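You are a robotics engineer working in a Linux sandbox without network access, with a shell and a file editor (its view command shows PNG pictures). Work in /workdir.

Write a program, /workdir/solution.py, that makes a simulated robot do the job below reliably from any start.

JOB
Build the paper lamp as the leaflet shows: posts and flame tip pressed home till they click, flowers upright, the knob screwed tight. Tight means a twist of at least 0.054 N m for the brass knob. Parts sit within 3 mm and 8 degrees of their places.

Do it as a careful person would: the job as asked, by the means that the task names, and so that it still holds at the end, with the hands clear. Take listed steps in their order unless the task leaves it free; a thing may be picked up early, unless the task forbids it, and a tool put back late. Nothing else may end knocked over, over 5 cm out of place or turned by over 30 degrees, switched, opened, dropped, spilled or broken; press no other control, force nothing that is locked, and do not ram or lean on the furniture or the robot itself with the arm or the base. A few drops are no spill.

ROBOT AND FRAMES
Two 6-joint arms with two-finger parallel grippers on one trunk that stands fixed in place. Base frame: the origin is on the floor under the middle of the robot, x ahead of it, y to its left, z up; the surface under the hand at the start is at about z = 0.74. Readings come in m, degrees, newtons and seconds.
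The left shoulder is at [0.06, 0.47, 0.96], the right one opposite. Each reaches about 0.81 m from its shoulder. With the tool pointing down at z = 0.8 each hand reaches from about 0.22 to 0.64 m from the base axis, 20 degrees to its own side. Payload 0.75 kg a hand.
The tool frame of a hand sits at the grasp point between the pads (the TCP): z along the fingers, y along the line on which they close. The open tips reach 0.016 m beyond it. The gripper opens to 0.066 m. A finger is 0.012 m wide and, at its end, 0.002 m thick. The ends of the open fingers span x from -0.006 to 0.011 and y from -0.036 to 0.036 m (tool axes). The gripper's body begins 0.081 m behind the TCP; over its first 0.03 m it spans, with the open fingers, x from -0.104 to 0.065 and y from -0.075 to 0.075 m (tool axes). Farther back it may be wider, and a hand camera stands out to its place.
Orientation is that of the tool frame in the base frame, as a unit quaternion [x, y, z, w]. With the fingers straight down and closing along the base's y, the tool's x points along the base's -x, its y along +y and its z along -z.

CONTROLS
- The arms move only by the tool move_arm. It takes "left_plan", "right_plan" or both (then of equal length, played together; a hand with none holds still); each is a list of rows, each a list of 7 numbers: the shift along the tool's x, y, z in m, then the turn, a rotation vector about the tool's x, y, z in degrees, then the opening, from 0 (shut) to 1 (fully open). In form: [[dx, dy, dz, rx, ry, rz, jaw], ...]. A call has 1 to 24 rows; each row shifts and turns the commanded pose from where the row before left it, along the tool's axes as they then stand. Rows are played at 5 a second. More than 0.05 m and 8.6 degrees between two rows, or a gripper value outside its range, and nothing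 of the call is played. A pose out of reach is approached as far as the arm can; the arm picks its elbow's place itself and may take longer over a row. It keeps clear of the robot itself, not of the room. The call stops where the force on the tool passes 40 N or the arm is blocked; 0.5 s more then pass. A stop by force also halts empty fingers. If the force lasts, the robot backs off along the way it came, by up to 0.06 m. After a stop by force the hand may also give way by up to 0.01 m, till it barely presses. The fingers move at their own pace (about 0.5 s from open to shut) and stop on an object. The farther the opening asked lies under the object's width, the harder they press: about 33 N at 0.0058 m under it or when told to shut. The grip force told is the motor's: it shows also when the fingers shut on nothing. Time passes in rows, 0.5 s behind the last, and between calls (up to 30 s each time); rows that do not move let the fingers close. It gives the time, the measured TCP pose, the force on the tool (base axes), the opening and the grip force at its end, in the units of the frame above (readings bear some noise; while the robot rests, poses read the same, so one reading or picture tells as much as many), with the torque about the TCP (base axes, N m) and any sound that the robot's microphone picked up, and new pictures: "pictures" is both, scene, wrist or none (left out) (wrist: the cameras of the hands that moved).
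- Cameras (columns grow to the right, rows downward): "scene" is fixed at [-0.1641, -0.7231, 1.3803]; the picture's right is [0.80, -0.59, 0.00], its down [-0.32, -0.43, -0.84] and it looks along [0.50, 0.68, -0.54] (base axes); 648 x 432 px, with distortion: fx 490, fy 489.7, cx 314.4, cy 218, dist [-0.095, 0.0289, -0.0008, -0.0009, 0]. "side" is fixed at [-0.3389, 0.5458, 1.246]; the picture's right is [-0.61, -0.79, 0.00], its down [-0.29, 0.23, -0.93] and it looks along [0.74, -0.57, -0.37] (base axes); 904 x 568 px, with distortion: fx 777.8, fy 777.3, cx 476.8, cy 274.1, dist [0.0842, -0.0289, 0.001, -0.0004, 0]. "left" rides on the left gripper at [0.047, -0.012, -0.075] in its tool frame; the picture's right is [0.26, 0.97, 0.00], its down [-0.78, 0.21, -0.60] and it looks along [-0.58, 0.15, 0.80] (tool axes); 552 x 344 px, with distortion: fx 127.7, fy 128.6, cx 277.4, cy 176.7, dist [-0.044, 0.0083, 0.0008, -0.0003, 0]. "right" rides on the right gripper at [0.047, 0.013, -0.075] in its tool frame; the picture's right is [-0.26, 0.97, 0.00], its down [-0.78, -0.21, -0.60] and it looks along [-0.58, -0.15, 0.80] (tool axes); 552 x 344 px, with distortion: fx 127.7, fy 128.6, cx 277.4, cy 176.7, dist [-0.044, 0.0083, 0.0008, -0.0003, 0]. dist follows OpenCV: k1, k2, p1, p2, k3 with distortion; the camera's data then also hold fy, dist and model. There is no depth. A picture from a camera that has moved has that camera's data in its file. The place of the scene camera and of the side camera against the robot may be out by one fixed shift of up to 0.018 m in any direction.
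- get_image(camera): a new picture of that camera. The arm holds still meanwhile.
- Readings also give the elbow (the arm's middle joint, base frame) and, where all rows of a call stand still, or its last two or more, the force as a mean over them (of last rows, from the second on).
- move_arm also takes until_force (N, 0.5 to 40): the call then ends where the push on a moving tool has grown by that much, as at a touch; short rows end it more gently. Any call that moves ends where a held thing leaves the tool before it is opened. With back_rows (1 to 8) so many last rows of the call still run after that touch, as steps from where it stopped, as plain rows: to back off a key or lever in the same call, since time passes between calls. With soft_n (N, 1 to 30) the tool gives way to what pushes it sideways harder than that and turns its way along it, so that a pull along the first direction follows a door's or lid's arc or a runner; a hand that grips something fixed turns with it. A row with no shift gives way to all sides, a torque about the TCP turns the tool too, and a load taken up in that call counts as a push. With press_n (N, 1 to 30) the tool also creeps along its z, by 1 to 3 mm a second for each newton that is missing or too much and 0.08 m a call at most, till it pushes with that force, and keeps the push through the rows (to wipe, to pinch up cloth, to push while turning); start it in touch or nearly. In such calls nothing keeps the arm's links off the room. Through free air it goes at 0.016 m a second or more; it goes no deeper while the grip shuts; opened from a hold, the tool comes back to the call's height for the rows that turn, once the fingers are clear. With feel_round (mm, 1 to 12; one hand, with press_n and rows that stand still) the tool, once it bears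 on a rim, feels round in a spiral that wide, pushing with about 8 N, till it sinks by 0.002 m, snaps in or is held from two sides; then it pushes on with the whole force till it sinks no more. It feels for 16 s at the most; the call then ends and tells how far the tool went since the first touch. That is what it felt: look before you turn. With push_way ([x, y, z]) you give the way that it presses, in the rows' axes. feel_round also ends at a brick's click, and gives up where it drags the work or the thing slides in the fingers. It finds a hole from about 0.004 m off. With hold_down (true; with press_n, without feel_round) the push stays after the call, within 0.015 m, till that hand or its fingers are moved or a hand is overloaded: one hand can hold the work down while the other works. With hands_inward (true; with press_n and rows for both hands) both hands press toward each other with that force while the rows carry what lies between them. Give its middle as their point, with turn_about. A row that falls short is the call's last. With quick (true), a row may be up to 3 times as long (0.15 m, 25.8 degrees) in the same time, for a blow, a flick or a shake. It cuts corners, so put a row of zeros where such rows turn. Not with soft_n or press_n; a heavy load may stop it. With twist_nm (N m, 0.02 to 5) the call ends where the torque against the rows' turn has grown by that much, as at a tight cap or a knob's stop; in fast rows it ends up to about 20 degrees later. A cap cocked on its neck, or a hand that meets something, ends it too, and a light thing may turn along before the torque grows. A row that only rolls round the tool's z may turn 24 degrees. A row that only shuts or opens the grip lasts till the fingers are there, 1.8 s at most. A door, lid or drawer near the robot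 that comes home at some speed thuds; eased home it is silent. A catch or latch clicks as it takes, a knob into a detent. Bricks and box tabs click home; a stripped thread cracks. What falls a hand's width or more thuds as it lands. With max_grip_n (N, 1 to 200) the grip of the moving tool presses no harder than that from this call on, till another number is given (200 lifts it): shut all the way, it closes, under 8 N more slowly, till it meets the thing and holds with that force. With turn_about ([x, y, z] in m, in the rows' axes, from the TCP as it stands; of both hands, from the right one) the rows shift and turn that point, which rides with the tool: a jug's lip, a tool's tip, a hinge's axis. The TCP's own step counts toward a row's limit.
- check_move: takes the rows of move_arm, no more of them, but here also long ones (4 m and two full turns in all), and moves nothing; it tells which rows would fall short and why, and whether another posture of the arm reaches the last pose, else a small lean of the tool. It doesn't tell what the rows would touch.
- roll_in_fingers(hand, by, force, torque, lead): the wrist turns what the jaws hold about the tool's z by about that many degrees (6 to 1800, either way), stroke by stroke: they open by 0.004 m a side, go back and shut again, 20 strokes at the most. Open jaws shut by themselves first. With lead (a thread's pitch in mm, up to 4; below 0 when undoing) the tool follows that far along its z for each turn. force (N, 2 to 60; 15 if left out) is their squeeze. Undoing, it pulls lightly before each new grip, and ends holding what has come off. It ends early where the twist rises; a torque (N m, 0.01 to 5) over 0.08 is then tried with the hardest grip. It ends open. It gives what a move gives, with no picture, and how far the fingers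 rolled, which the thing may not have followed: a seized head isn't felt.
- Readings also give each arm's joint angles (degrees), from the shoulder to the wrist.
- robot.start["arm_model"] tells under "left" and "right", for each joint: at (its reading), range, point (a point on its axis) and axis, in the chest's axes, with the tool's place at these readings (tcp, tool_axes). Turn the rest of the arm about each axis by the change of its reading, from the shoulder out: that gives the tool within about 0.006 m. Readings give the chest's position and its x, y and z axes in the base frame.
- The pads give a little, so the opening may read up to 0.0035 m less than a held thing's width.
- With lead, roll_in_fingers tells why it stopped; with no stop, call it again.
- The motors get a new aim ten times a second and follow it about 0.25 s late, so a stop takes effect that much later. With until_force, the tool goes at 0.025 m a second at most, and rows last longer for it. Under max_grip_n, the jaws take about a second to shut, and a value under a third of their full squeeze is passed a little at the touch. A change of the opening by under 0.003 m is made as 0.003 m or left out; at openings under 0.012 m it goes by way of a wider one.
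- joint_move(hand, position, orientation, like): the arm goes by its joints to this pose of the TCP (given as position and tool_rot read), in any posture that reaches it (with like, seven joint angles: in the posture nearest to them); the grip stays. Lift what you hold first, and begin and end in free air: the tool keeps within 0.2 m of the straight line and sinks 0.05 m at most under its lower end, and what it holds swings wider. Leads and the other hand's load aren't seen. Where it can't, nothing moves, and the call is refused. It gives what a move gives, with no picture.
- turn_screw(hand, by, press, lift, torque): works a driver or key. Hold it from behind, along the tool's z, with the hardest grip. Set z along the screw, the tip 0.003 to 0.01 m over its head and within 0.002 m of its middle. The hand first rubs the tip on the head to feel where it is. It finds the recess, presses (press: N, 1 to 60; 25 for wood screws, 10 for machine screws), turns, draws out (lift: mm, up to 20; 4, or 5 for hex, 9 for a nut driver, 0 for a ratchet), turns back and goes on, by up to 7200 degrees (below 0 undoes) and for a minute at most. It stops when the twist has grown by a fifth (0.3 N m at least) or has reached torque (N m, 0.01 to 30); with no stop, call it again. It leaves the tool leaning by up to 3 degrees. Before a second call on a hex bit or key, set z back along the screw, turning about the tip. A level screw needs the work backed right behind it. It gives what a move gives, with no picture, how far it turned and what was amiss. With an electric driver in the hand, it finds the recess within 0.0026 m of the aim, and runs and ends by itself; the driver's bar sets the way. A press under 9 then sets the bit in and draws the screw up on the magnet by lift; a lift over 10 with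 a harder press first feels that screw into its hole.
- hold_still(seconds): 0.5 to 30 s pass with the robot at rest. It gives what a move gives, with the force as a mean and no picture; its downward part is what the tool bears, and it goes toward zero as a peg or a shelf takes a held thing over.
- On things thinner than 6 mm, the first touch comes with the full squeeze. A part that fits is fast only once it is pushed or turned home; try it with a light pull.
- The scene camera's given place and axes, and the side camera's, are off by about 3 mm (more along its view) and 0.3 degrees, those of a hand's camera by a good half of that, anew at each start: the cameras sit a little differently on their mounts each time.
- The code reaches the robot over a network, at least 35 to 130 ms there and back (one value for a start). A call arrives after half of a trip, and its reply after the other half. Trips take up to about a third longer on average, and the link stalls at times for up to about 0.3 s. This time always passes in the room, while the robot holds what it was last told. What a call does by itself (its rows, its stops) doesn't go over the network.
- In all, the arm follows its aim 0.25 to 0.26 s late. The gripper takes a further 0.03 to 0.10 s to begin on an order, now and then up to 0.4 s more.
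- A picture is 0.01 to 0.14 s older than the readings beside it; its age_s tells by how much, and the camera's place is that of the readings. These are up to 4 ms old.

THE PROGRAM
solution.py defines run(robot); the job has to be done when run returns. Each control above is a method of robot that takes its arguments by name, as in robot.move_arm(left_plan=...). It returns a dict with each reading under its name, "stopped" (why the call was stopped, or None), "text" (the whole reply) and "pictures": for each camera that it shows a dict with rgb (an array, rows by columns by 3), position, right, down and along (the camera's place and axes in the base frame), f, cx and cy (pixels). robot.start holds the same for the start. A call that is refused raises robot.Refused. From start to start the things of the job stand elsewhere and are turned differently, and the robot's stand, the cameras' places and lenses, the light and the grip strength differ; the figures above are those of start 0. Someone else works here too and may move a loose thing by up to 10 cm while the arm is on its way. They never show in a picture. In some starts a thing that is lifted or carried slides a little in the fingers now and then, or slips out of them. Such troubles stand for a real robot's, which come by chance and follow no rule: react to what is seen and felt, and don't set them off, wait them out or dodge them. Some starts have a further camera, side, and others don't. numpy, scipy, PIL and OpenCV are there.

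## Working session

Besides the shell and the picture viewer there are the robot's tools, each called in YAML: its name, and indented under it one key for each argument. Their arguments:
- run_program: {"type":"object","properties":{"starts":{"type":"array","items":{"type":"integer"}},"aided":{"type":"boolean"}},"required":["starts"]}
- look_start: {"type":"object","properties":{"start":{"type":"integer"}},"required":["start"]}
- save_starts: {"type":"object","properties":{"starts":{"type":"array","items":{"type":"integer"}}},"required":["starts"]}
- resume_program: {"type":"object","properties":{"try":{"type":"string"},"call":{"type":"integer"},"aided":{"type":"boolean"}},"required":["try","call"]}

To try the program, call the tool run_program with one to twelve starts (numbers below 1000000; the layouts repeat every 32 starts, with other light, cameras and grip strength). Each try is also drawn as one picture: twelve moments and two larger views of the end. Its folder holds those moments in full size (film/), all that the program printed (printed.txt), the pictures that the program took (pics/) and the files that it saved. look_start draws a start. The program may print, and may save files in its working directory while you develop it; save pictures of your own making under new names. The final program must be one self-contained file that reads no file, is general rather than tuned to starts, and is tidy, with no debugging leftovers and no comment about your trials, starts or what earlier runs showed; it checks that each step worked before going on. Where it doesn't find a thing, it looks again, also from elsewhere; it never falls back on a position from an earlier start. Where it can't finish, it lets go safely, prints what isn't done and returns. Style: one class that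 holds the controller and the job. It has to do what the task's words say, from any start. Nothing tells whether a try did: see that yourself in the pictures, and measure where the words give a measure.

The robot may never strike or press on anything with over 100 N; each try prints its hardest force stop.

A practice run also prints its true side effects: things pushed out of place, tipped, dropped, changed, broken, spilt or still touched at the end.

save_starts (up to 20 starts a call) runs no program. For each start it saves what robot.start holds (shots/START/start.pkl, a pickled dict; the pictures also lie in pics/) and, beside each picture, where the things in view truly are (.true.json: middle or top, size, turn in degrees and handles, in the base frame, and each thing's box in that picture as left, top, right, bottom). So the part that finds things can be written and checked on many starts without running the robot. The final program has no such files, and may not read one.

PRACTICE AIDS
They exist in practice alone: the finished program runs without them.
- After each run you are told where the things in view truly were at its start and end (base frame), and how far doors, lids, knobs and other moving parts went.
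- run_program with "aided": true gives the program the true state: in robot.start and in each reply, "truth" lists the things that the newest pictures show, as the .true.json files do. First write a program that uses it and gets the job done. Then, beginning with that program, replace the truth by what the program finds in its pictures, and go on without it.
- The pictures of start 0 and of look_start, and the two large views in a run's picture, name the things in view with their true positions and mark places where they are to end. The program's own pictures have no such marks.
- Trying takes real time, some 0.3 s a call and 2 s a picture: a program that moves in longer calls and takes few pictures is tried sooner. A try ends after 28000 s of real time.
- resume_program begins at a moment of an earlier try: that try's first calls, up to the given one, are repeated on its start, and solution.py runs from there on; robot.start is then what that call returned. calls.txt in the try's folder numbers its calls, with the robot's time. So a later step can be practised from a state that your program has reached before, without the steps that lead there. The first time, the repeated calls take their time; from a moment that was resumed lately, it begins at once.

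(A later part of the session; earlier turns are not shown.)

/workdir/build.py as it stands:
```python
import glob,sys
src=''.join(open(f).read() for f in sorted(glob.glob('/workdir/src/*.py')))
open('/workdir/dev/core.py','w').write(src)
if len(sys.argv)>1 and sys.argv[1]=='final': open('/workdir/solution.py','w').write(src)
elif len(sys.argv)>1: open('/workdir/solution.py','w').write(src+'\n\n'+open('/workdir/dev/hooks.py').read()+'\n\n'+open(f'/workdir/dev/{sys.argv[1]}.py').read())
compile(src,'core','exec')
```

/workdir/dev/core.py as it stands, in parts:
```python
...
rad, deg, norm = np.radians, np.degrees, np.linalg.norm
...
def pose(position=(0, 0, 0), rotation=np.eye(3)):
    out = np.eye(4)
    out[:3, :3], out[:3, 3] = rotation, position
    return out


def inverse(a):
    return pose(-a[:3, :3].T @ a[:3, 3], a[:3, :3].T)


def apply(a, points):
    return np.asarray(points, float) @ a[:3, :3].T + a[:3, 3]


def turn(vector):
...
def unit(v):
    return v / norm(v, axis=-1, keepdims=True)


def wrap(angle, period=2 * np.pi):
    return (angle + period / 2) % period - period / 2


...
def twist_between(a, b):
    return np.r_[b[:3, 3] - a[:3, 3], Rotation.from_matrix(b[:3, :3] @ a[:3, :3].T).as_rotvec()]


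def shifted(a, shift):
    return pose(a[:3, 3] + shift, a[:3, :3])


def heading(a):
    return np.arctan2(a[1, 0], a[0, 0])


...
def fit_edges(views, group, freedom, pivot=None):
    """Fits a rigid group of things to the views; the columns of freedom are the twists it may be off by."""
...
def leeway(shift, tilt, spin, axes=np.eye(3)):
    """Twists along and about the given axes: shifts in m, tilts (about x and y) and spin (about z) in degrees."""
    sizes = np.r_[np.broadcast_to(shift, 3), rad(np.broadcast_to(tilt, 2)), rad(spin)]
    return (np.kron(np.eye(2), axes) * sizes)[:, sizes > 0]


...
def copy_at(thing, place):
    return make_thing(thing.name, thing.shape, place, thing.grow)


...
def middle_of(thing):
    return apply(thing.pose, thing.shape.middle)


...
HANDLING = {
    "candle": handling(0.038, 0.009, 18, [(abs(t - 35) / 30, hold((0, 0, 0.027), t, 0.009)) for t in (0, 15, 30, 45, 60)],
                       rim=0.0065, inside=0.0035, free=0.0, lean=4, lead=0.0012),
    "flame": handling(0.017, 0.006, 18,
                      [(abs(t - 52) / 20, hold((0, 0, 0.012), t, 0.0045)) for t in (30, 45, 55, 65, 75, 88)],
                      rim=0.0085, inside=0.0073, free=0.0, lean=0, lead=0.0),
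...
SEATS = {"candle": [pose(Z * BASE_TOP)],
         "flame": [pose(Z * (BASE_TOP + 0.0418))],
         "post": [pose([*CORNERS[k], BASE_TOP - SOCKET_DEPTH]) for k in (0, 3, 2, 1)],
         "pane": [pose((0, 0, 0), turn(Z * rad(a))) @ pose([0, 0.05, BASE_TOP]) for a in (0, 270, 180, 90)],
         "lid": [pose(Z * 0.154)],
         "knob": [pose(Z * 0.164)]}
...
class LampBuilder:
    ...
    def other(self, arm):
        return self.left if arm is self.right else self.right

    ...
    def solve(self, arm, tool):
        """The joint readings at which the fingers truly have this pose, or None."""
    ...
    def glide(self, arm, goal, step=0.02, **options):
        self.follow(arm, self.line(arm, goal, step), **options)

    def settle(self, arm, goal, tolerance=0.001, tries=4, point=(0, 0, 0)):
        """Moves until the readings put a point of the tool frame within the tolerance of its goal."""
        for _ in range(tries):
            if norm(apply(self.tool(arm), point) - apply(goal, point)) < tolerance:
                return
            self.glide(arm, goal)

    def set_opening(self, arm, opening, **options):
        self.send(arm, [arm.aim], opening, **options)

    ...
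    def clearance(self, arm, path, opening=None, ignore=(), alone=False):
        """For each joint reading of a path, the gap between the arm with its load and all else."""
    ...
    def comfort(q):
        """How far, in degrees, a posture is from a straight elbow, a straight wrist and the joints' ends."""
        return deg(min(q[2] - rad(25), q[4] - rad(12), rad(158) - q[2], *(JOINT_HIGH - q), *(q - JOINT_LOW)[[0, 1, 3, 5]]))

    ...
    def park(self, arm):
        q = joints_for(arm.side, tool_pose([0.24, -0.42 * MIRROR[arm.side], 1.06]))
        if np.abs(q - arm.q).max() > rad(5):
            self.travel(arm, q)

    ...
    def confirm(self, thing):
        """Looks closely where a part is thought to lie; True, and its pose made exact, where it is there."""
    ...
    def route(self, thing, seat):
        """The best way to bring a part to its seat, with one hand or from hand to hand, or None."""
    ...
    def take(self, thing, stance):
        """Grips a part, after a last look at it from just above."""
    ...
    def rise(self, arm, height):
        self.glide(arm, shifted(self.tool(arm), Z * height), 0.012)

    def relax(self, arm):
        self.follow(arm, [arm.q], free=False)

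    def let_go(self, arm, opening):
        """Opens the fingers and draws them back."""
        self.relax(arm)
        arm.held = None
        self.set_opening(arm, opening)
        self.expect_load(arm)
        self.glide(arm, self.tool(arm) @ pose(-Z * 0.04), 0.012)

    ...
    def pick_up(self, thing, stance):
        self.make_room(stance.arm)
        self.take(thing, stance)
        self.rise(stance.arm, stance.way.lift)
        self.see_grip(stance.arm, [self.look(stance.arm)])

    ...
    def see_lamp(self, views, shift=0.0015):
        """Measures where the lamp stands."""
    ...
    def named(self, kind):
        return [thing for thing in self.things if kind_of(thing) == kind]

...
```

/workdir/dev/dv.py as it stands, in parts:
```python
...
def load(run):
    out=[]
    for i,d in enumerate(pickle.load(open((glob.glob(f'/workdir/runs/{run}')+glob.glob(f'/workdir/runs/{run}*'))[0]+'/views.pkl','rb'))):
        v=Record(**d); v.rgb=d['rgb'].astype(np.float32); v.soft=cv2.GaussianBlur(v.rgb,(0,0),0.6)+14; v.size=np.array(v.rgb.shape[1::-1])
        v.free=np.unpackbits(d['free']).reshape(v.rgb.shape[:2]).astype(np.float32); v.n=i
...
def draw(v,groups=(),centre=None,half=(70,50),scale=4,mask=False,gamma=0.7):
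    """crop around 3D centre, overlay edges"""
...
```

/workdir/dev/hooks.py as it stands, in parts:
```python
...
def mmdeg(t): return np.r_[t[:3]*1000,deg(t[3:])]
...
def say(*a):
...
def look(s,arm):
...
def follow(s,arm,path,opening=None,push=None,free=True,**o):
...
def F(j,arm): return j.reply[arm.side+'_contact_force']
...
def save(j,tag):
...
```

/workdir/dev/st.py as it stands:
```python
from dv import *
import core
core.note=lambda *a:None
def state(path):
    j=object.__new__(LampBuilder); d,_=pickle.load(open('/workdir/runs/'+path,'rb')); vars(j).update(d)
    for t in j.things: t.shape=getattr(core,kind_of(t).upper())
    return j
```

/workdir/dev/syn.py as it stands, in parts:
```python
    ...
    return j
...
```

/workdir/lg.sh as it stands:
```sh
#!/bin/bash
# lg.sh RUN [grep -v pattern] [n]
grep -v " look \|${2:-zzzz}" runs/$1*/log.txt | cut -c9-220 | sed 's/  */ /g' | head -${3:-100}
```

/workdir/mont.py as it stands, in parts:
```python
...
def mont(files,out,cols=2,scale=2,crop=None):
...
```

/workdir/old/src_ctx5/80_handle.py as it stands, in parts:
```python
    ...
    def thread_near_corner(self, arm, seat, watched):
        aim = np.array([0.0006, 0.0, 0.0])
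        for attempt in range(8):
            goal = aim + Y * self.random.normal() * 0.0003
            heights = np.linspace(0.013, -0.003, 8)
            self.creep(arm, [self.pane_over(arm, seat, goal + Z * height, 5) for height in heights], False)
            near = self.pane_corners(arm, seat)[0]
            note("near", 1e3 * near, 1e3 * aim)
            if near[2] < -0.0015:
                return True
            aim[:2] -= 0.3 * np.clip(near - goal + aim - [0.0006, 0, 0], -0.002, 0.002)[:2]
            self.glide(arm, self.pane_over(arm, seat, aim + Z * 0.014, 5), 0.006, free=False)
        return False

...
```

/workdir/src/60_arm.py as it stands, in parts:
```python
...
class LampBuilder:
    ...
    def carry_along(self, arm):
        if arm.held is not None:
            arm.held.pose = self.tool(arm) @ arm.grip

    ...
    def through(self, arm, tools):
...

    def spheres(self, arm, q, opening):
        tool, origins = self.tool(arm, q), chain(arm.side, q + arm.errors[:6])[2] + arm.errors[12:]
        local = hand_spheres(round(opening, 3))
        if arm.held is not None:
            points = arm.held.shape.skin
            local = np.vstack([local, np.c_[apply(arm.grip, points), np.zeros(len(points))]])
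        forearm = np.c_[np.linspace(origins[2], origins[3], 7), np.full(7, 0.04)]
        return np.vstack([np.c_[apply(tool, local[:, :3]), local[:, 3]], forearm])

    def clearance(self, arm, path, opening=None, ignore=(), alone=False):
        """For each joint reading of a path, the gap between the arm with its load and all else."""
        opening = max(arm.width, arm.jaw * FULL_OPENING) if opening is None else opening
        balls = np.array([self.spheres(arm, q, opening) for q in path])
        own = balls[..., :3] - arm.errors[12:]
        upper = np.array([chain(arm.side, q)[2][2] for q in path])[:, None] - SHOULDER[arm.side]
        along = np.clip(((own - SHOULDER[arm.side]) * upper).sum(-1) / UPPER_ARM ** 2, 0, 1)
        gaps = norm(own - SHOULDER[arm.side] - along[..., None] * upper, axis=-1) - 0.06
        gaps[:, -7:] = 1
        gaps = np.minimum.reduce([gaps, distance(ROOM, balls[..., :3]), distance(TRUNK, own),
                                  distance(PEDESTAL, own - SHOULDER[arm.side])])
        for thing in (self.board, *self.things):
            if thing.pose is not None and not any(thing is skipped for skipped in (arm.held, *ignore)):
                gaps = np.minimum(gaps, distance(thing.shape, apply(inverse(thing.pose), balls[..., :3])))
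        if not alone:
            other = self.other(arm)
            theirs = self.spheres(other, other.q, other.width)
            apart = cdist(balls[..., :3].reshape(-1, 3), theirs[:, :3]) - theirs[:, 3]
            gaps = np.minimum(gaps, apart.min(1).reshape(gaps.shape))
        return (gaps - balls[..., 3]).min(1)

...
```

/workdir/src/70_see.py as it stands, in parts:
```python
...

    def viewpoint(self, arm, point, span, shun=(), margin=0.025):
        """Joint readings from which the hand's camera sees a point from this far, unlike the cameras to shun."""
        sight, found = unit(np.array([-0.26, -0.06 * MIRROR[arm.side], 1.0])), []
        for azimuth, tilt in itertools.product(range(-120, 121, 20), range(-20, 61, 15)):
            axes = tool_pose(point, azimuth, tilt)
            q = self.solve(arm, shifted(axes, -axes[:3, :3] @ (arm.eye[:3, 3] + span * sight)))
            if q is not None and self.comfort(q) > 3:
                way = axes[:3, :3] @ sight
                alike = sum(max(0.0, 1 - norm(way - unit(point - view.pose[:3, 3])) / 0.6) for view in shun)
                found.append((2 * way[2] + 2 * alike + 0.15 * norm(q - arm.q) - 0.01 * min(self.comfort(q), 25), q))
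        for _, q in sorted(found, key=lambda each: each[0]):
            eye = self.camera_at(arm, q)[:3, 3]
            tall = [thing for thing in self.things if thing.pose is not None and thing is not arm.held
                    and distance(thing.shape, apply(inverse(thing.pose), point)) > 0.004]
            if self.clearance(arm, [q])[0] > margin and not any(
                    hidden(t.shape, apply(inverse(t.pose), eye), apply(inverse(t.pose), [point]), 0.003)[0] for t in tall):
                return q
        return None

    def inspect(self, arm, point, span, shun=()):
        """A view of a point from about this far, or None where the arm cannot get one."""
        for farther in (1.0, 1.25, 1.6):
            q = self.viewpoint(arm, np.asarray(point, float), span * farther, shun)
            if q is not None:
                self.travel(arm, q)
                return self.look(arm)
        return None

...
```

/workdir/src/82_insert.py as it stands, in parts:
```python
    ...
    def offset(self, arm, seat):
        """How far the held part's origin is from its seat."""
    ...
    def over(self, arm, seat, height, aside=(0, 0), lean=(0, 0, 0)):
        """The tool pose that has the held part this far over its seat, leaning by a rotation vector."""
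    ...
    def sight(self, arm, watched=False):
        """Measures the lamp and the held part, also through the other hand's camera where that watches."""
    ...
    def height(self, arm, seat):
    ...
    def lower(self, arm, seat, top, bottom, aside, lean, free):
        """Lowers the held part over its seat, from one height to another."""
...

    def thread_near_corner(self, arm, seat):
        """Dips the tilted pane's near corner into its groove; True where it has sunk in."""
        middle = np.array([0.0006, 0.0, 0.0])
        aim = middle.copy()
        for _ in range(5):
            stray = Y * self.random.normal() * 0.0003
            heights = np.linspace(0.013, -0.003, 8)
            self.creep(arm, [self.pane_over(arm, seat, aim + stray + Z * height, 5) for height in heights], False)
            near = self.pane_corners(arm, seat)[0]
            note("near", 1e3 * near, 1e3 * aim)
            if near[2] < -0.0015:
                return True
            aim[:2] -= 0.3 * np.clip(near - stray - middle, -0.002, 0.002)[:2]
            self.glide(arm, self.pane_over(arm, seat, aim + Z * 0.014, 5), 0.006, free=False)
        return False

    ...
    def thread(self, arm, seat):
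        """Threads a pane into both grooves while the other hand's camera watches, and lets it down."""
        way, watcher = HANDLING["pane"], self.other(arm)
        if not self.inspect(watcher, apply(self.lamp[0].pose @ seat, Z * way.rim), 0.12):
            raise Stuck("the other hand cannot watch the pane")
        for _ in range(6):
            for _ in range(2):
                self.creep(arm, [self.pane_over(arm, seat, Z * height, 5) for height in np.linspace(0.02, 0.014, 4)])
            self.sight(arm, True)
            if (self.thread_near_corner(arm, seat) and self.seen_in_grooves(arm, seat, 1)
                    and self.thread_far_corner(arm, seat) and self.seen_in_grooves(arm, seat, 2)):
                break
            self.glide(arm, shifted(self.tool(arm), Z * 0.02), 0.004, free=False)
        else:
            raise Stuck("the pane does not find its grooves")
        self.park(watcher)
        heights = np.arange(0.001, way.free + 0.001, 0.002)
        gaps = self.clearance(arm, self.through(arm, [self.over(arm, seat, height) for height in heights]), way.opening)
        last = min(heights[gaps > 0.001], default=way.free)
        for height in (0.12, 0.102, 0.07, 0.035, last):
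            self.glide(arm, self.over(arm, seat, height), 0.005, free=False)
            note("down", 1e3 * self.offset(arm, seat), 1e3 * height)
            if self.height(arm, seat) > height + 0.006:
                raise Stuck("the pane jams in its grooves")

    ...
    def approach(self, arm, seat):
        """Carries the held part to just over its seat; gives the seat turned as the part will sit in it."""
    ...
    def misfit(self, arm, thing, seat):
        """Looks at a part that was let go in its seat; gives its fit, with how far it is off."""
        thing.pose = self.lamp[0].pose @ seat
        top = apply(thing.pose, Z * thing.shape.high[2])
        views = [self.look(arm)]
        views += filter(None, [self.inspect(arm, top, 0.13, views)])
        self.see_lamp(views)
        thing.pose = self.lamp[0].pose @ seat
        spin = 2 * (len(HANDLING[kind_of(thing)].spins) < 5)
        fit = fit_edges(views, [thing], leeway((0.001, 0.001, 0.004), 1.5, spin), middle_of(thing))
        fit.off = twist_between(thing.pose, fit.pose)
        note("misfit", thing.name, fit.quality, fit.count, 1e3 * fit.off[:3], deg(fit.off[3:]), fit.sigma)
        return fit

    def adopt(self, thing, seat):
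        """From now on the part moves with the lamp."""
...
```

```bash
cd /workdir/dev && cat > t51.py <<'E'
from syn import *
j=state('021_start14/state_pane0.pkl'); th=j.named('pane')[1]; way=HANDLING['pane']
for seat in SEATS['pane'][1:]:
  for arm in j.arms:
    for d,g in way.holds:
        for sp in way.spins:
            tool=shifted(j.lamp[0].pose@seat,Z*way.free)@sp@g
            qs=[j.solve(arm,t) for t in (shifted(tool,Z*.127),tool,tool@pose(-Z*.04))]
            if all(q is not None for q in qs) and min(j.comfort(q) for q in qs)>0: print(seat[:2,3],arm.side,round(deg(np.arccos(-g[2,2]))),np.array([j.comfort(q) for q in qs]),1e3*j.clearance(arm,qs,way.opening,[th],alone=True))
E
python3 t51.py
```

```text
[ 0.05 -0.00] left 33 [  9.13  28.58  33.21] [ 95.58  21.90  36.56]
[ 0.05 -0.00] left 45 [ 30.01  31.81  37.00] [ 95.29  18.04  30.34]
[ 0.05 -0.00] left 60 [ 40.19  32.11  37.20] [ 94.80  12.47  22.01]
[ 0.05 -0.00] right 33 [  1.03  26.48  31.07] [ 91.87  17.04  23.56]
[ 0.05 -0.00] right 45 [ 25.62  29.85  34.97] [ 88.82  16.78  16.61]
[ 0.05 -0.00] right 60 [ 38.02  30.22  35.21] [ 68.11  12.47  16.12]
[-0.00 -0.05] left 60 [ 20.27  20.77  24.29] [ 132.34   12.53   22.04]
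[-0.00 -0.05] right 22 [ 23.66  36.39  39.69] [ 132.13   24.75   41.91]
[-0.00 -0.05] right 33 [ 36.55  39.15  43.17] [ 132.00   21.99   36.59]
[-0.00 -0.05] right 45 [ 46.63  40.13  44.43] [ 132.11   18.12   30.38]
[-0.00 -0.05] right 60 [ 48.15  38.45  42.42] [ 132.34   12.53   22.04]
[-0.05  0.00] left 22 [ 29.30  38.94  43.00] [ 131.96   24.65   41.86]
[-0.05  0.00] left 33 [ 44.01  34.37  38.49] [ 131.83   21.90   36.56]
[-0.05  0.00] left 45 [ 41.78  26.23  29.79] [ 131.93   18.04   30.34]
[-0.05  0.00] left 60 [ 33.13  27.47  30.54] [ 132.18   12.47   22.01]
[-0.05  0.00] right 22 [ 27.00  37.82  41.82] [ 131.99   24.67   41.86]
[-0.05  0.00] right 33 [ 41.89  37.01  41.08] [ 131.87   21.91   36.56]
[-0.05  0.00] right 45 [ 44.62  29.31  32.87] [ 131.97   18.05   30.35]
[-0.05  0.00] right 60 [ 36.46  30.62  33.76] [ 132.21   12.47   22.01]
```

```bash
cd /workdir && cat > sub.py <<'E'
def sub(f,a,b):
    f='/workdir/'+f if not f.startswith('/') else f
    s=open(f).read(); assert s.count(a)==1,(f,a,s.count(a)); open(f,'w').write(s.replace(a,b))
E
python3 - <<'E'
from sub import sub
sub('src/60_arm.py','def spheres(self, arm, q, opening):','def spheres(self, arm, q, opening, loaded=True):')
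sub('src/60_arm.py','''        if arm.held is not None:
            points = arm.held''','''        if loaded and arm.held is not None:
            points = arm.held''')
sub('src/60_arm.py','''        balls = np.array([self.spheres(arm, q, opening) for q in path])
''','''        loaded = not any(arm.held is skipped for skipped in ignore)
        balls = np.array([self.spheres(arm, q, opening, loaded) for q in path])
''')
sub('src/82_insert.py','''        gaps = self.clearance(arm, self.through(arm, [self.over(arm, seat, height) for height in heights]), way.opening)
        last = min(heights[gaps > 0.001], default=way.free)
''','''        path = self.through(arm, [self.over(arm, seat, height) for height in heights])
        last = min(heights[self.clearance(arm, path, way.opening, [arm.held]) > 0.002], default=way.free)
''')
E
python3 build.py e11
```

```text
(no output)
```

resume_program:
  try: "021_start14"
  call: 453

```text
start 14: the program ran to its end; ended at 796 s after 263 calls; force stops 0; side effects: none; picture: runs/023_start14/film.png
truly, at the start (base frame, m): battery candle middle [0.31, 0.079, 0.773], turned 41.0 degrees; paper pane middle [0.435, 0.135, 0.815], turned 0.0 degrees; paper pane middle [0.435, 0.183, 0.815], turned 0.0 degrees; paper pane middle [0.435, 0.231, 0.815], turned 0.0 degrees; paper pane middle [0.435, 0.279, 0.815], turned 0.0 degrees; lattice lid middle [0.429, -0.436, 0.758], turned 9.0 degrees; flame tip middle [0.339, 0.252, 0.757], turned -89.0 degrees; grooved post middle [0.295, -0.189, 0.766], turned -149.0 degrees; grooved post middle [0.343, -0.189, 0.766], turned -149.0 degrees; grooved post middle [0.391, -0.189, 0.766], turned -149.0 degrees; grooved post middle [0.439, -0.189, 0.766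], turned -149.0 degrees; brass knob middle [0.317, 0.0, 0.759], turned 122.0 degrees; wind-up radio crank middle [0.44, 0.553, 0.839], turned to -0.0 degrees (shut 0.0, open 360.0); lamp base middle [0.42, 0.0, 0.762], turned -90.0 degrees; fifty yen coin middle [0.555, 0.348, 0.745], turned -31.0 degrees; fifty yen coin middle [0.561, 0.312, 0.745], turned 141.0 degrees
truly, at the end (base frame, m): battery candle middle [0.421, 0.002, 0.795], turned 84.0 degrees; paper pane middle [0.42, 0.052, 0.835], turned 1.0 degrees; paper pane middle [0.471, 0.003, 0.835], turned -89.0 degrees; paper pane middle [0.422, -0.048, 0.835], turned -179.0 degrees; paper pane middle [0.37, 0.002, 0.835], turned -90.0 degrees; lattice lid middle [0.429, -0.436, 0.758], turned 9.0 degrees; flame tip middle [0.421, 0.002, 0.829], turned -153.0 degrees; grooved post middle [0.371, -0.049, 0.834], turned 3.0 degrees; grooved post middle [0.47, 0.053, 0.834], turned 91.0 degrees; grooved post middle [0.471, -0.047, 0.834], turned 90.0 degrees; grooved post middle [0.37, 0.051, 0.834], turned 2.0 degrees; brass knob middle [0.317, 0.0, 0.759], turned 122.0 degrees; lamp base middle [0.421, 0.002, 0.762], turned -89.0 degrees; grey craft board middle [0.385, 0.0, 0.758], turned -90.0 degrees; calculator plus button middle [0.541, 0.109, 0.756], slid to -0.0 (shut 0.0, open 0.002); calculator equals button middle [0.541, 0.136, 0.756], slid to -0.0 (shut 0.0, open 0.002)
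truly, parts that move: wind-up radio crank turns from 0 (shut) to 360 (open) degrees: -0 at the start, -0 to -0 on the way, -0 at the end; calculator plus button slides from 0 (shut) to 2 (open) mm: -0 at the start, -0 to -0 on the way, -0 at the end; calculator equals button slides from 0 (shut) to 2 (open) mm: -0 at the start, -0 to -0 on the way, -0 at the end; calculator clear button slides from 0 (shut) to 2 (open) mm: -0 at the start, -0 to -0 on the way, -0 at the end; calculator zero button slides from 0 (shut) to 2 (open) mm: -0 at the start, -0 to -0 on the way, -0 at the end; washers drawer slides from 0 (shut) to 95 (open) mm: 0 at the start, 0 to 0 on the way, 0 at the end; spares drawer slides from 0 (shut) to 95 (open) mm: 0 at the start, 0 to 0 on the way, 0 at the end; cells drawer slides from 0 (shut) to 95 (open) mm: -0 at the start, -0 to -0 on the way, -0 at the end
```

```bash
cd /workdir && ./lg.sh 023 "lamp\|watcher\| grip " 120
```

```text
#453] route pane 1 1.52 left left 45.0 45.0
#457] take pane 1 0.88 375 [-0.70 -0.05 -0.02]
#460] gripped 0.0024 24.9 [ 0.38 -0.72 -0.37]
#478] near [ 1.20 -0.14 -3.04] [ 0.60 0.00 0.00]
#480] corners [ 0.74 -0.10 -3.07]
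#491] near [ 2.44 1.66 -0.06] [ 0.60 0.00 0.00]
#494] near [ 1.05 0.41 -4.28] [ 0.05 -0.46 0.00]
#496] corners [-0.41 -0.06 -3.56]
#499] far [-0.36 -0.42 -4.46 -0.38 -0.10 -2.79] -0.0
#501] corners [-0.38 0.17 -4.64 -0.39 0.13 -3.10]
#504] down [ -0.13 -0.45 120.83] 120.0
#505] down [ -0.70 -0.72 101.46] 102.0
#507] down [ 0.57 -0.91 70.62] 70.0
#509] down [-0.13 -1.12 35.24] 35.0
#511] down [ 0.12 -1.26 3.99] 3.0
#520] misfit pane 1 0.8 372 [ 0.32 -0.47 1.00] [-0.21 -0.12 0.42] [ 0.15 0.95 0.29 0.85 0.10 0.10]
#520] SAVED pane1 520
#520] route pane 2 1.36 left right 59.99999999999999 21.999999999999996
#524] take pane 2 0.86 328 [-0.84 3.34 -0.01]
#527] gripped 0.003 24.6 [ 1.36 -1.70 -0.46]
#538] take pane 2 0.59 341 [ 2.20 -0.71 -0.03]
#541] gripped 0.0027 25.3 [-1.66 0.61 -1.63]
#561] near [ 0.58 -0.63 0.42] [ 0.60 0.00 0.00]
#564] near [ 0.88 1.10 -0.04] [ 0.61 0.06 0.00]
#567] near [ 0.70 0.33 0.00] [ 0.52 -0.29 0.00]
#570] near [ 0.46 0.65 -0.14] [ 0.49 -0.39 0.00]
#573] near [ 1.56 0.48 0.15] [ 0.53 -0.55 0.00]
#584] near [ 0.21 1.45 -0.64] [ 0.60 0.00 0.00]
#587] near [ 0.40 -0.56 -0.04] [ 0.72 -0.46 0.00]
#590] near [-0.50 -0.05 -5.67] [ 0.78 -0.39 0.00]
#592] corners [ 0.55 0.27 -5.45]
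#595] far [-1.90 0.39 -7.72 -1.91 0.60 -6.36] -0.0
#597] corners [-0.61 0.11 -8.10 -0.63 1.09 -6.45]
#600] down [ -1.56 -0.41 117.33] 120.0
#601] down [-0.09 -0.21 97.31] 102.0
#603] down [-0.10 0.85 67.73] 70.0
#605] down [-0.28 1.35 32.58] 35.0
#607] down [-0.05 1.17 0.45] 1.0
#614] misfit pane 2 0.92 624 [-0.11 0.04 -2.46] [ 0.25 0.46 0.48] [ 0.73 0.11 0.20 0.08 0.59 0.08]
#614] SAVED pane2 614
#614] route pane 3 0.38 left left 21.999999999999996 21.999999999999996
#620] take pane 3 0.87 366 [-0.26 0.11 -0.02]
#623] gripped 0.0027 25.0 [ 1.81 -0.72 1.19]
#639] near [ 1.40 1.26 -0.27] [ 0.60 0.00 0.00]
#642] near [ 1.08 0.50 -0.11] [ 0.36 -0.40 0.00]
#645] near [ 0.19 0.29 -0.98] [ 0.22 -0.47 0.00]
#648] near [-0.10 0.27 -0.96] [ 0.34 -0.50 0.00]
#651] near [-0.08 1.01 0.81] [ 0.55 -0.58 0.00]
#662] near [ 0.16 1.96 1.09] [ 0.60 0.00 0.00]
#665] near [-0.18 0.86 -0.34] [ 0.73 -0.51 0.00]
#668] near [ 0.36 0.88 -0.29] [ 0.97 -0.79 0.00]
#671] near [ 0.56 -0.20 -1.52] [ 1.04 -1.05 0.00]
#673] corners [ 0.45 0.08 -0.80]
#683] near [ 1.42 2.29 0.36] [ 0.60 0.00 0.00]
#686] near [-0.08 1.47 0.44] [ 0.35 -0.46 0.00]
#689] near [ 0.22 1.78 0.39] [ 0.56 -0.97 0.00]
#692] near [ 0.75 0.01 -1.78] [ 0.67 -1.46 0.00]
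#694] corners [ 0.55 0.49 -1.67]
#697] far [ 0.47 1.21 -5.30 0.45 0.45 -3.37] 0.0
#699] corners [-0.10 0.09 -5.57 -0.12 -0.81 -4.07]
#702] down [ -1.04 0.28 117.78] 120.0
#703] down [ -0.45 -0.49 103.38] 102.0
#705] down [-0.41 -1.26 69.22] 70.0
#707] down [-0.40 -0.84 34.93] 35.0
#709] down [-0.22 -0.85 2.32] 1.0
#716] misfit pane 3 0.94 604 [-0.59 0.43 -0.34] [ 0.02 0.15 -0.58] [ 0.13 0.19 0.11 0.18 0.08 0.08]
#716] SAVED pane3 716
```

```bash
cd /workdir && grep -n "look\|lamp \| grip \|watcher" runs/023_start14/log.txt | sed -n '/#5[23]/p;/#54/p;/#61/p' | cut -c1-150 | sed 's/  */ /g'
```

```text
49:[ 569.0 #520] look 15 left sure [ 0.02 0.26 0.14 -0.07 -0.02 -0.02]
50:[ 569.0 #520] lamp 0.8 2195 [ 0.91 2.09 747.37] 0.4 [ 0.07 0.09 0.25 0.42 0.32 0.06]
54:[ 576.1 #524] look 16 left sure [ 0.06 -0.76 -0.11 0.00 -0.06 -0.03]
57:[ 580.6 #529] look 17 left sure [-0.22 0.21 -0.21 0.16 0.02 -0.10]
58:[ 580.6 #529] grip 0.73 0.75 [ 0.30 0.45 0.09]
59:[ 587.4 #534] look 18 left sure [ 0.26 -0.02 -0.04 -0.02 -0.07 0.02]
60:[ 587.4 #534] grip 0.79 0.79 [-0.12 1.35 -0.01]
61:[ 591.8 #538] look 19 right sure [ 0.02 0.66 -0.09 0.02 -0.04 0.02]
64:[ 603.8 #547] look 20 right sure [ 0.41 0.08 -0.34 0.00 -0.04 0.01]
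65:[ 603.8 #547] grip 0.65 0.5 [ 0.54 -0.93 0.11]
106:[ 677.8 #611] look 31 right sure [ 0.25 -0.40 0.21 0.06 -0.06 0.02]
107:[ 681.1 #614] look 32 right sure [ 0.08 -0.42 -0.16 0.03 -0.06 -0.09]
108:[ 681.1 #614] lamp 0.77 3964 [ 0.77 2.76 748.26] 0.47 [ 0.05 0.07 0.27 0.32 0.26 0.07]
```

```bash
cd /workdir/dev && cat > t52.py <<'E'
from syn import *
V=load('023'); ims=[]
for n in (19,20,31,32):
    v=V[n]; th=[b for b in v.blockers if b.name=='pane 2']
    ims.append(draw(v,[th],None,scale=1.3))
mont(ims,'/workdir/pics/a.png',2,1)
j=state('023_start14/state_pane2.pkl'); th=j.named('pane')[2]
for vs in ([V[31]],[V[32]],V[31:33]):
    f=fit_edges(vs,[th],leeway((0.001,0.001,0.004),1.5,2),middle_of(th)); print(f.quality,mmdeg(twist_between(th.pose,f.pose)),f.sigma, vs[0].pose[:3,3])
    f=fit_edges(vs,[th],leeway((0.0005,0.0005,0.004),0.3,0.3),middle_of(th)); print(f.quality,mmdeg(twist_between(th.pose,f.pose)),f.sigma)
E
python3 t52.py
```

```text
0.9371399847185433 [-0.44  0.42  0.03  0.23  0.34 -0.16] [ 0.98  0.25  0.31  0.15  0.89  0.19] [-0.10 -0.03  0.99]
0.9505989597047029 [-0.03  0.14  0.10  0.08  0.01 -0.00] [ 0.99  0.41  0.31  0.59  0.99  0.77]
0.9079168707139466 [-0.27 -0.73  1.47  0.02  0.45  0.37] [ 0.78  0.16  0.31  0.08  0.61  0.08] [ 0.01 -0.05  1.03]
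0.8980662965019062 [-0.02 -0.57 -0.13  0.04 -0.03  0.22] [ 0.94  0.32  0.45  0.41  0.98  0.49]
0.917917435617567 [-0.10  0.05 -2.45  0.25  0.45  0.48] [ 0.73  0.11  0.20  0.08  0.59  0.08] [-0.10 -0.03  0.99]
0.9127988225414921 [ 0.15 -0.04 -2.42  0.22  0.03  0.25] [ 0.92  0.22  0.21  0.35  0.97  0.46]
```

View /workdir/pics/a.png

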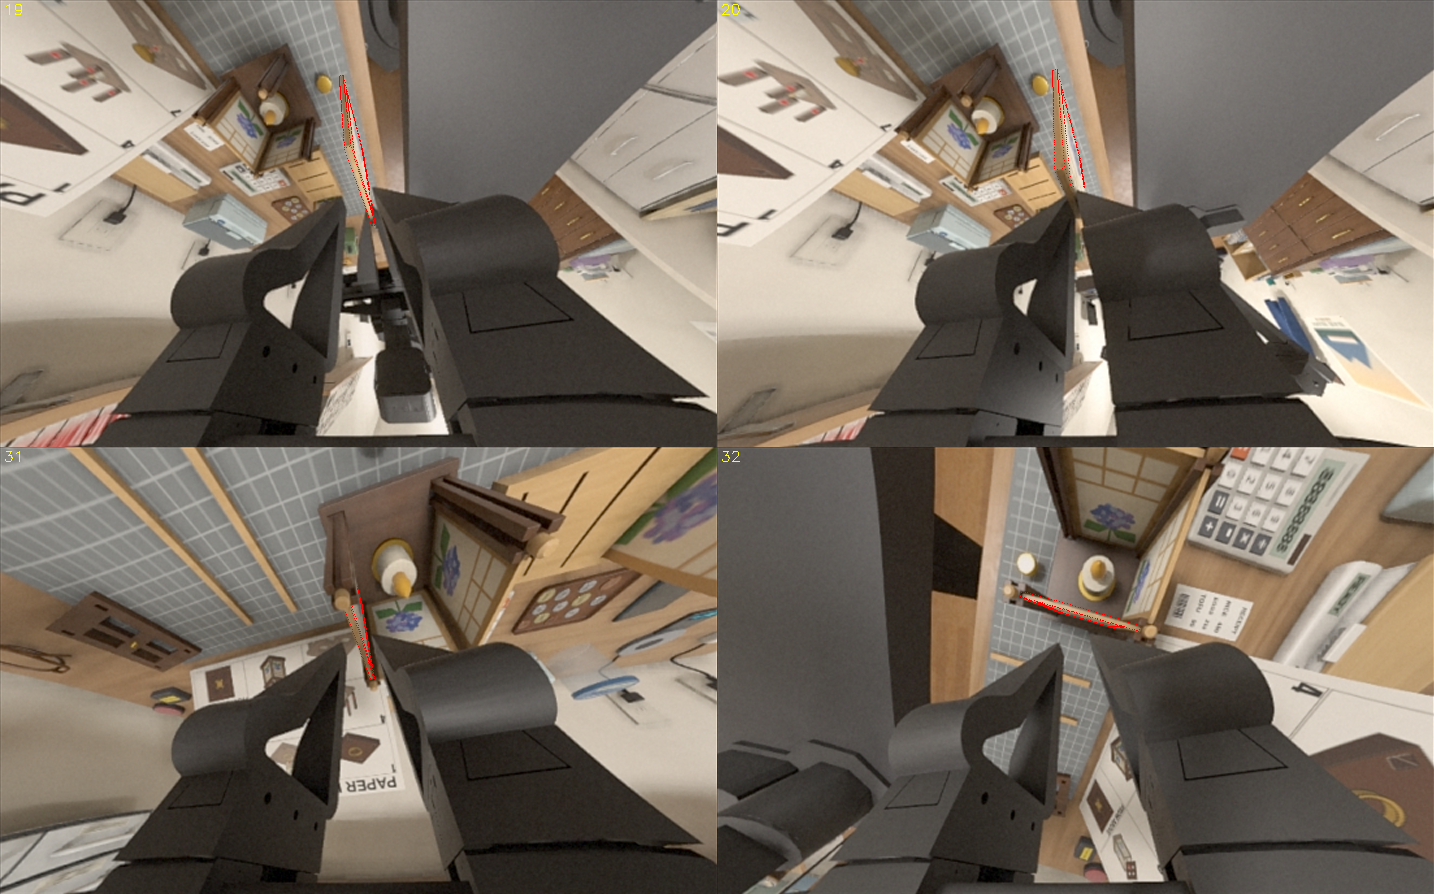

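```bash
cd /workdir && python3 - <<'E'
from sub import sub
sub('src/70_see.py','''    def viewpoint(self, arm, point, span, shun=(), margin=0.025):
        """Joint readings from which the hand's camera sees a point from this far, unlike the cameras to shun."""
''','''    def viewpoint(self, arm, point, span, shun, across, margin=0.025):
        """Joint readings to see a point from this far: unlike the views to shun, from above or slantwise along an axis."""
''')
sub('src/70_see.py','''                found.append((2 * way[2] + 2 * alike + 0.15''','''                apt = way[2] if across is None else 0.7 * way[2] - abs(way @ across)
                found.append((2 * apt + 2 * alike + 0.15''')
sub('src/70_see.py','def inspect(self, arm, point, span, shun=()):','def inspect(self, arm, point, span, shun=(), across=None):')
sub('src/70_see.py','span * farther, shun)','span * farther, shun, across)')
sub('src/82_insert.py','''        if not self.inspect(watcher, apply(self.lamp[0].pose @ seat, Z * way.rim), 0.12):''','''        place = self.lamp[0].pose @ seat
        if not self.inspect(watcher, apply(place, Z * way.rim), 0.12, (), place[:3, 1]):''')
sub('src/82_insert.py','''self.inspect(arm, top, 0.13, views)''','''self.inspect(arm, top, 0.13, views, thing.pose[:3, 1])''')
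sub('src/82_insert.py','''    def thread_near_corner(self, arm, seat):
        """Dips the tilted pane's near corner into its groove; True where it has sunk in."""
        middle = np.array([0.0006, 0.0, 0.0])
        aim = middle.copy()
        for _ in range(5):
''','''    def thread_near_corner(self, arm, seat, aim):
        """Dips the tilted pane's near corner into its groove, mending the aim as it goes; True where it sinks in."""
        middle = np.array([0.0006, 0.0, 0.0])
        for _ in range(6):
''')
sub('src/82_insert.py','''            if near[2] < -0.0015:
                return True
            aim[:2] -= 0.3 * np.clip(near - stray - middle, -0.002, 0.002)[:2]
''','''            aim[:2] -= 0.4 * np.clip(near - stray - middle, -0.002, 0.002)[:2]
            if near[2] < -0.0015:
                return True
''')
sub('src/82_insert.py','''        for _ in range(6):
            for _ in range(2):''','''        aim = np.array([0.0006, 0.0, 0.0])
        for _ in range(6):
            for _ in range(2):''')
sub('src/82_insert.py','self.thread_near_corner(arm, seat) and','self.thread_near_corner(arm, seat, aim) and')
E
cat > dev/e12.py <<'E'
RESUME='023_start14/state_pane3.pkl'
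@guarded
def run(j):
    for kind in ('lid','knob'):
        th=j.named(kind)[0]; seat=SEATS[kind][0]; way=HANDLING[kind]; assert j.confirm(th); r=j.route(th,seat); arm=r.take.arm
        say('route',th.name,round(r.cost,2),arm.side,deg(np.arccos(-r.take.grasp[2,2])))
        j.pick_up(th,r.take); seat=j.approach(arm,seat); say('own',j.offset(arm,seat)*1e3,mmdeg(twist_between(j.lamp[0].pose@seat,th.pose))[3:])
        j.inspect(j.other(arm),apply(j.lamp[0].pose@seat,Z*way.rim),0.13,(),unit(np.array([1,-1.,0])))
        for k in range(2): j.sight(arm,True); say('watched',j.offset(arm,seat)*1e3,mmdeg(twist_between(j.lamp[0].pose@seat,th.pose))[3:])
        save(j,kind+'_hover')
        for k in range(8):
            j.lower(arm,seat,way.rim+0.009,way.rim+0.005,np.zeros(2),np.zeros(3),True); j.sight(arm,True)
            j.lower(arm,seat,way.rim+0.005,way.rim-0.004,np.zeros(2),np.zeros(3),False); j.sight(arm,True)
            say('PECK',j.offset(arm,seat)*1e3,mmdeg(twist_between(j.lamp[0].pose@seat,th.pose))[3:])
            if j.height(arm,seat)<way.rim-0.0025: break
            j.rise(arm,0.008)
        else: return
        j.glide(arm,j.over(arm,seat,-0.001 if kind=='lid' else 0.003),0.003,push=-Z*1.0); j.sight(arm,True); say('down',j.offset(arm,seat)*1e3)
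        if kind=='knob': save(j,'knob_on'); return
        j.park(j.other(arm)); j.let_go(arm,way.opening); j.misfit(arm,th,seat); j.adopt(th,seat); save(j,kind)
E
python3 build.py e12
```

```text
(no output)
```

resume_program:
  try: "023_start14"
  call: 716

```text
start 14: the program ran to its end; ended at 900 s after 100 calls; force stops 0; side effects: an knob is still touched; picture: runs/024_start14/film.png
truly, at the start (base frame, m): battery candle middle [0.31, 0.079, 0.773], turned 41.0 degrees; paper pane middle [0.435, 0.135, 0.815], turned 0.0 degrees; paper pane middle [0.435, 0.183, 0.815], turned 0.0 degrees; paper pane middle [0.435, 0.231, 0.815], turned 0.0 degrees; paper pane middle [0.435, 0.279, 0.815], turned 0.0 degrees; lattice lid middle [0.429, -0.436, 0.758], turned 9.0 degrees; flame tip middle [0.339, 0.252, 0.757], turned -89.0 degrees; grooved post middle [0.295, -0.189, 0.766], turned -149.0 degrees; grooved post middle [0.343, -0.189, 0.766], turned -149.0 degrees; grooved post middle [0.391, -0.189, 0.766], turned -149.0 degrees; grooved post middle [0.439, -0.189, 0.766], turned -149.0 degrees; brass knob middle [0.317, 0.0, 0.759], turned 122.0 degrees; wind-up radio crank middle [0.44, 0.553, 0.839], turned to -0.0 degrees (shut 0.0, open 360.0); lamp base middle [0.42, 0.0, 0.762], turned -90.0 degrees; fifty yen coin middle [0.555, 0.348, 0.745], turned -31.0 degrees; fifty yen coin middle [0.561, 0.312, 0.745], turned 141.0 degrees
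truly, at the end (base frame, m): battery candle middle [0.421, 0.002, 0.795], turned 84.0 degrees; paper pane middle [0.42, 0.052, 0.835], turned 1.0 degrees; paper pane middle [0.471, 0.003, 0.835], turned -89.0 degrees; paper pane middle [0.422, -0.048, 0.835], turned -179.0 degrees; paper pane middle [0.371, 0.002, 0.835], turned -90.0 degrees; lattice lid middle [0.421, 0.001, 0.912], turned 1.0 degrees; flame tip middle [0.421, 0.002, 0.829], turned -154.0 degrees; grooved post middle [0.372, -0.049, 0.834], turned 3.0 degrees; grooved post middle [0.47, 0.052, 0.834], turned 91.0 degrees; grooved post middle [0.472, -0.048, 0.834], turned 90.0 degrees; grooved post middle [0.37, 0.051, 0.834], turned 1.0 degrees; brass knob middle [0.421, 0.001, 0.93], turned 63.0 degrees; lamp base middle [0.421, 0.002, 0.762], turned -89.0 degrees; grey craft board middle [0.385, 0.0, 0.758], turned -90.0 degrees; calculator plus button middle [0.541, 0.109, 0.756], slid to -0.0 (shut 0.0, open 0.002); calculator equals button middle [0.541, 0.136, 0.756], slid to -0.0 (shut 0.0, open 0.002)
truly, parts that move: wind-up radio crank turns from 0 (shut) to 360 (open) degrees: -0 at the start, -0 to -0 on the way, -0 at the end; calculator plus button slides from 0 (shut) to 2 (open) mm: -0 at the start, -0 to -0 on the way, -0 at the end; calculator equals button slides from 0 (shut) to 2 (open) mm: -0 at the start, -0 to -0 on the way, -0 at the end; calculator clear button slides from 0 (shut) to 2 (open) mm: -0 at the start, -0 to -0 on the way, -0 at the end; calculator zero button slides from 0 (shut) to 2 (open) mm: -0 at the start, -0 to -0 on the way, -0 at the end; washers drawer slides from 0 (shut) to 95 (open) mm: 0 at the start, 0 to 0 on the way, 0 at the end; spares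 drawer slides from 0 (shut) to 95 (open) mm: 0 at the start, 0 to 0 on the way, 0 at the end; cells drawer slides from 0 (shut) to 95 (open) mm: -0 at the start, -0 to -0 on the way, -0 at the end
```

```bash
cd /workdir && ./lg.sh 024 "lamp\|watcher" 120
```

```text
#724] confirm lid 0.84 0.78 [-0.33 0.12 0.12]
#724] route lid 0.34 right 14.999999999999996
#728] take lid 0.86 492 [-0.14 0.11 -0.39]
#731] gripped 0.0151 25.2 [-0.56 0.18 -0.76]
#733] grip 0.7 0.69 [-0.42 -0.10 0.19]
#738] grip 0.81 0.81 [-0.56 -0.16 0.39]
#738] own [-0.46 0.39 25.84] [-0.45 -0.21 -0.17]
#740] grip 0.84 0.84 [-0.67 -0.25 0.45]
#740] watched [-1.21 -0.43 24.54] [-0.82 0.09 -0.50]
#742] grip 0.85 0.85 [ 0.00 -0.03 -0.02]
#742] watched [-1.18 -0.43 24.53] [-0.81 0.05 -0.61]
#742] SAVED lid_hover 742
#744] lower [-1.26 -0.21 -1.61] [1.7, 3.0, 3.0]
#746] grip 0.82 0.82 [ 0.10 0.18 -0.13]
#748] lower [-1.14 -0.21 -0.21] [2.9, 1.9, 2.7]
#750] grip 0.83 0.83 [-0.07 -0.30 0.15]
#750] PECK [-0.59 0.12 5.41] [-0.19 0.30 -0.23]
#753] grip 0.81 0.81 [-0.02 -0.23 -0.10]
#753] down [ 0.21 -0.16 1.09]
#760] misfit lid 0.86 1163 [-0.05 0.15 1.04] [ 0.24 0.40 -0.01] [ 0.06 0.06 0.02 0.07 0.06 0.04]
#760] SAVED lid 760
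#768] confirm knob 0.93 0.89 [-0.78 1.02 -0.43]
#768] route knob 1.96 left 35.0
#772] take knob 0.97 124 [-0.25 0.20 0.07]
#775] gripped 0.0265 24.9 [-0.29 -1.30 -0.64]
#777] grip 0.67 0.82 [ 0.24 -0.06 0.19]
#780] grip 0.67 0.9 SLID [-1.22 -0.21 1.71]
#780] own [-1.62 -0.01 29.77] [-0.65 -0.17 -0.20]
#785] grip 0.66 0.8 [ 0.46 0.11 -0.31]
#785] watched [-1.32 -0.35 29.33] [-0.91 -0.23 -0.22]
#787] grip 0.71 0.79 [ 0.31 0.11 -0.18]
#787] watched [-1.08 -0.57 29.15] [-1.20 -0.32 -0.22]
#787] SAVED knob_hover 787
#789] lower [-0.77 -0.95 -1.42] [0.6, -1.0, 4.0]
#791] grip 0.62 0.69 [ 0.05 -0.01 0.03]
#793] lower [-0.13 -3.55 4.63] [2.6, -3.5, 8.9]
#795] grip 0.66 0.7 [ 0.01 0.27 -0.05]
#795] PECK [-0.22 -3.20 10.39] [ 0.42 0.40 -0.27]
#798] lower [-0.38 0.49 -0.53] [1.1, -1.5, 4.0]
#800] grip 0.75 0.78 [-0.08 0.14 -0.03]
#802] lower [ 1.34 -1.59 4.77] [-0.4, 2.0, 8.4]
#804] grip 0.69 0.74 [ 0.36 0.08 -0.41]
#804] PECK [ 1.46 -1.61 10.05] [-0.39 -0.09 -0.24]
#807] lower [-0.43 0.14 -1.19] [0.0, -1.1, 3.2]
#809] grip 0.73 0.76 [ 0.10 -0.00 0.06]
#811] lower [-0.01 -0.42 1.97] [0.5, 1.0, 7.0]
#813] grip 0.74 0.79 [ 1.10 0.27 -0.32]
#813] PECK [ 0.90 -0.15 6.83] [-0.54 -0.06 0.81]
#816] grip 0.71 0.73 [ 0.43 0.03 -0.03]
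#816] down [ 1.19 -0.51 6.70]
#816] SAVED knob_on 816
```

```bash
cd /workdir && cat > dev/e13.py <<'E'
RESUME='024_start14/state_knob_on.pkl'
def about(c,a): return pose(c,turn(Z*rad(a)))@pose(-c)
@guarded
def run(j):
    arm=j.left; th=arm.held; way=HANDLING['knob']; seat=SEATS['knob'][0]; obs=j.right
    c=th.pose[:3,3].copy(); t0=j.tool(arm); grasp=inverse(arm.grip)
    seat0=inverse(j.lamp[0].pose)@th.pose; seat0=pose(seat[:3,3],turn(Z*heading(seat0)))
    for a in range(-90,91,15):
        q=j.solve(arm,about(c,a)@t0); say(a,q is not None and (round(j.comfort(q)),round(1e3*j.clearance(arm,[q],way.opening,[th])[0])))
    def measure(tag):
        vs=[j.look(arm),j.look(obs)]; j.see_lamp(vs[:1]); f=fit_edges(vs[1:],j.lamp,leeway(0.001,0.2,0.2),c); vs[1].pose=inverse(f.motion)@vs[1].pose
        k=copy_at(th,j.lamp[0].pose@shifted(seat0,Z*measure.h)); f=fit_edges(vs,[k],leeway((0.0003,0.0003,0.001),1,0)); measure.h=(inverse(j.lamp[0].pose@seat0)@f.pose)[2,3]
        say(tag,'h %.2f q %.2f'%(1e3*measure.h,f.quality),'lamp',1e3*j.lamp[0].pose[:3,3],round(deg(heading(j.lamp[0].pose)),2),'M',j.reply['left_moment'],'F',F(j,arm))
    measure.h=0.007; measure('start')
    first=True; total=0
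    for k in range(14):
        a0=0 if first else 35
        base=j.lamp[0].pose@shifted(seat0,Z*measure.h); c=base[:3,3]
        if not first:
            j.follow(arm,j.through(arm,[about(c,a)@base@grasp for a in np.linspace(-35,a0,8)])); j.settle(arm,about(c,a0)@base@grasp,0.001,3); j.set_opening(arm,0.0); say('width',arm.width)
        first=False; h0=heading(j.tool(arm))
        j.follow(arm,j.through(arm,[about(c,a)@base@grasp for a in np.linspace(a0,-35,14)]),push=-Z*1.5)
        total+=deg(wrap(heading(j.tool(arm))-h0)); say('turned',round(total),mmdeg(twist_between(about(c,-35)@base@grasp,j.tool(arm))),'M',j.reply['left_moment'],'F',F(j,arm))
        j.relax(arm); arm.held=None; j.set_opening(arm,way.opening); measure('stroke %d'%k); save(j,'s%d'%k)
        if abs(deg(heading(j.lamp[0].pose)))>6: break
E
python3 build.py e13
```

```text
(no output)
```

resume_program:
  try: "024_start14"
  call: 816

```text
start 14: the program ran to its end; ended at 1061 s after 141 calls; force stops 0; side effects: none; picture: runs/025_start14/film.png
truly, at the start (base frame, m): battery candle middle [0.31, 0.079, 0.773], turned 41.0 degrees; paper pane middle [0.435, 0.135, 0.815], turned 0.0 degrees; paper pane middle [0.435, 0.183, 0.815], turned 0.0 degrees; paper pane middle [0.435, 0.231, 0.815], turned 0.0 degrees; paper pane middle [0.435, 0.279, 0.815], turned 0.0 degrees; lattice lid middle [0.429, -0.436, 0.758], turned 9.0 degrees; flame tip middle [0.339, 0.252, 0.757], turned -89.0 degrees; grooved post middle [0.295, -0.189, 0.766], turned -149.0 degrees; grooved post middle [0.343, -0.189, 0.766], turned -149.0 degrees; grooved post middle [0.391, -0.189, 0.766], turned -149.0 degrees; grooved post middle [0.439, -0.189, 0.766], turned -149.0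 degrees; brass knob middle [0.317, 0.0, 0.759], turned 122.0 degrees; wind-up radio crank middle [0.44, 0.553, 0.839], turned to -0.0 degrees (shut 0.0, open 360.0); lamp base middle [0.42, 0.0, 0.762], turned -90.0 degrees; fifty yen coin middle [0.555, 0.348, 0.745], turned -31.0 degrees; fifty yen coin middle [0.561, 0.312, 0.745], turned 141.0 degrees
truly, at the end (base frame, m): paper pane middle [0.42, 0.054, 0.835], turned 2.0 degrees; paper pane middle [0.472, 0.005, 0.835], turned -88.0 degrees; paper pane middle [0.424, -0.047, 0.835], turned -178.0 degrees; paper pane middle [0.371, 0.002, 0.835], turned -89.0 degrees; lattice lid middle [0.421, 0.004, 0.912], turned 2.0 degrees; grooved post middle [0.373, -0.048, 0.834], turned 4.0 degrees; grooved post middle [0.47, 0.055, 0.834], turned 92.0 degrees; grooved post middle [0.473, -0.045, 0.834], turned 91.0 degrees; grooved post middle [0.37, 0.052, 0.834], turned 3.0 degrees; brass knob middle [0.421, 0.004, 0.928], turned -160.0 degrees; lamp base middle [0.422, 0.003, 0.762], turned -88.0 degrees; grey craft board middle [0.385, 0.0, 0.758], turned -90.0 degrees; calculator plus button middle [0.541, 0.109, 0.756], slid to -0.0 (shut 0.0, open 0.002); calculator equals button middle [0.541, 0.136, 0.756], slid to -0.0 (shut 0.0, open 0.002); calculator minus button middle [0.566, 0.109, 0.756], slid to -0.0 (shut 0.0, open 0.002); calculator three button middle [0.566, 0.136, 0.756], slid to -0.0 (shut 0.0, open 0.002)
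truly, parts that move: wind-up radio crank turns from 0 (shut) to 360 (open) degrees: -0 at the start, -0 to -0 on the way, -0 at the end; calculator plus button slides from 0 (shut) to 2 (open) mm: -0 at the start, -0 to -0 on the way, -0 at the end; calculator equals button slides from 0 (shut) to 2 (open) mm: -0 at the start, -0 to -0 on the way, -0 at the end; washers drawer slides from 0 (shut) to 95 (open) mm: 0 at the start, 0 to 0 on the way, 0 at the end; spares drawer slides from 0 (shut) to 95 (open) mm: 0 at the start, 0 to 0 on the way, 0 at the end; cells drawer slides from 0 (shut) to 95 (open) mm: -0 at the start, -0 to -0 on the way, -0 at the end; label maker power button slides from 0 (shut) to 2 (open) mm: -0 at the start, -0 to -0 on the way, -0 at the end; calculator minus button slides from 0 (shut) to 2 (open) mm: -0 at the start, -0 to -0 on the way, -0 at the end
```

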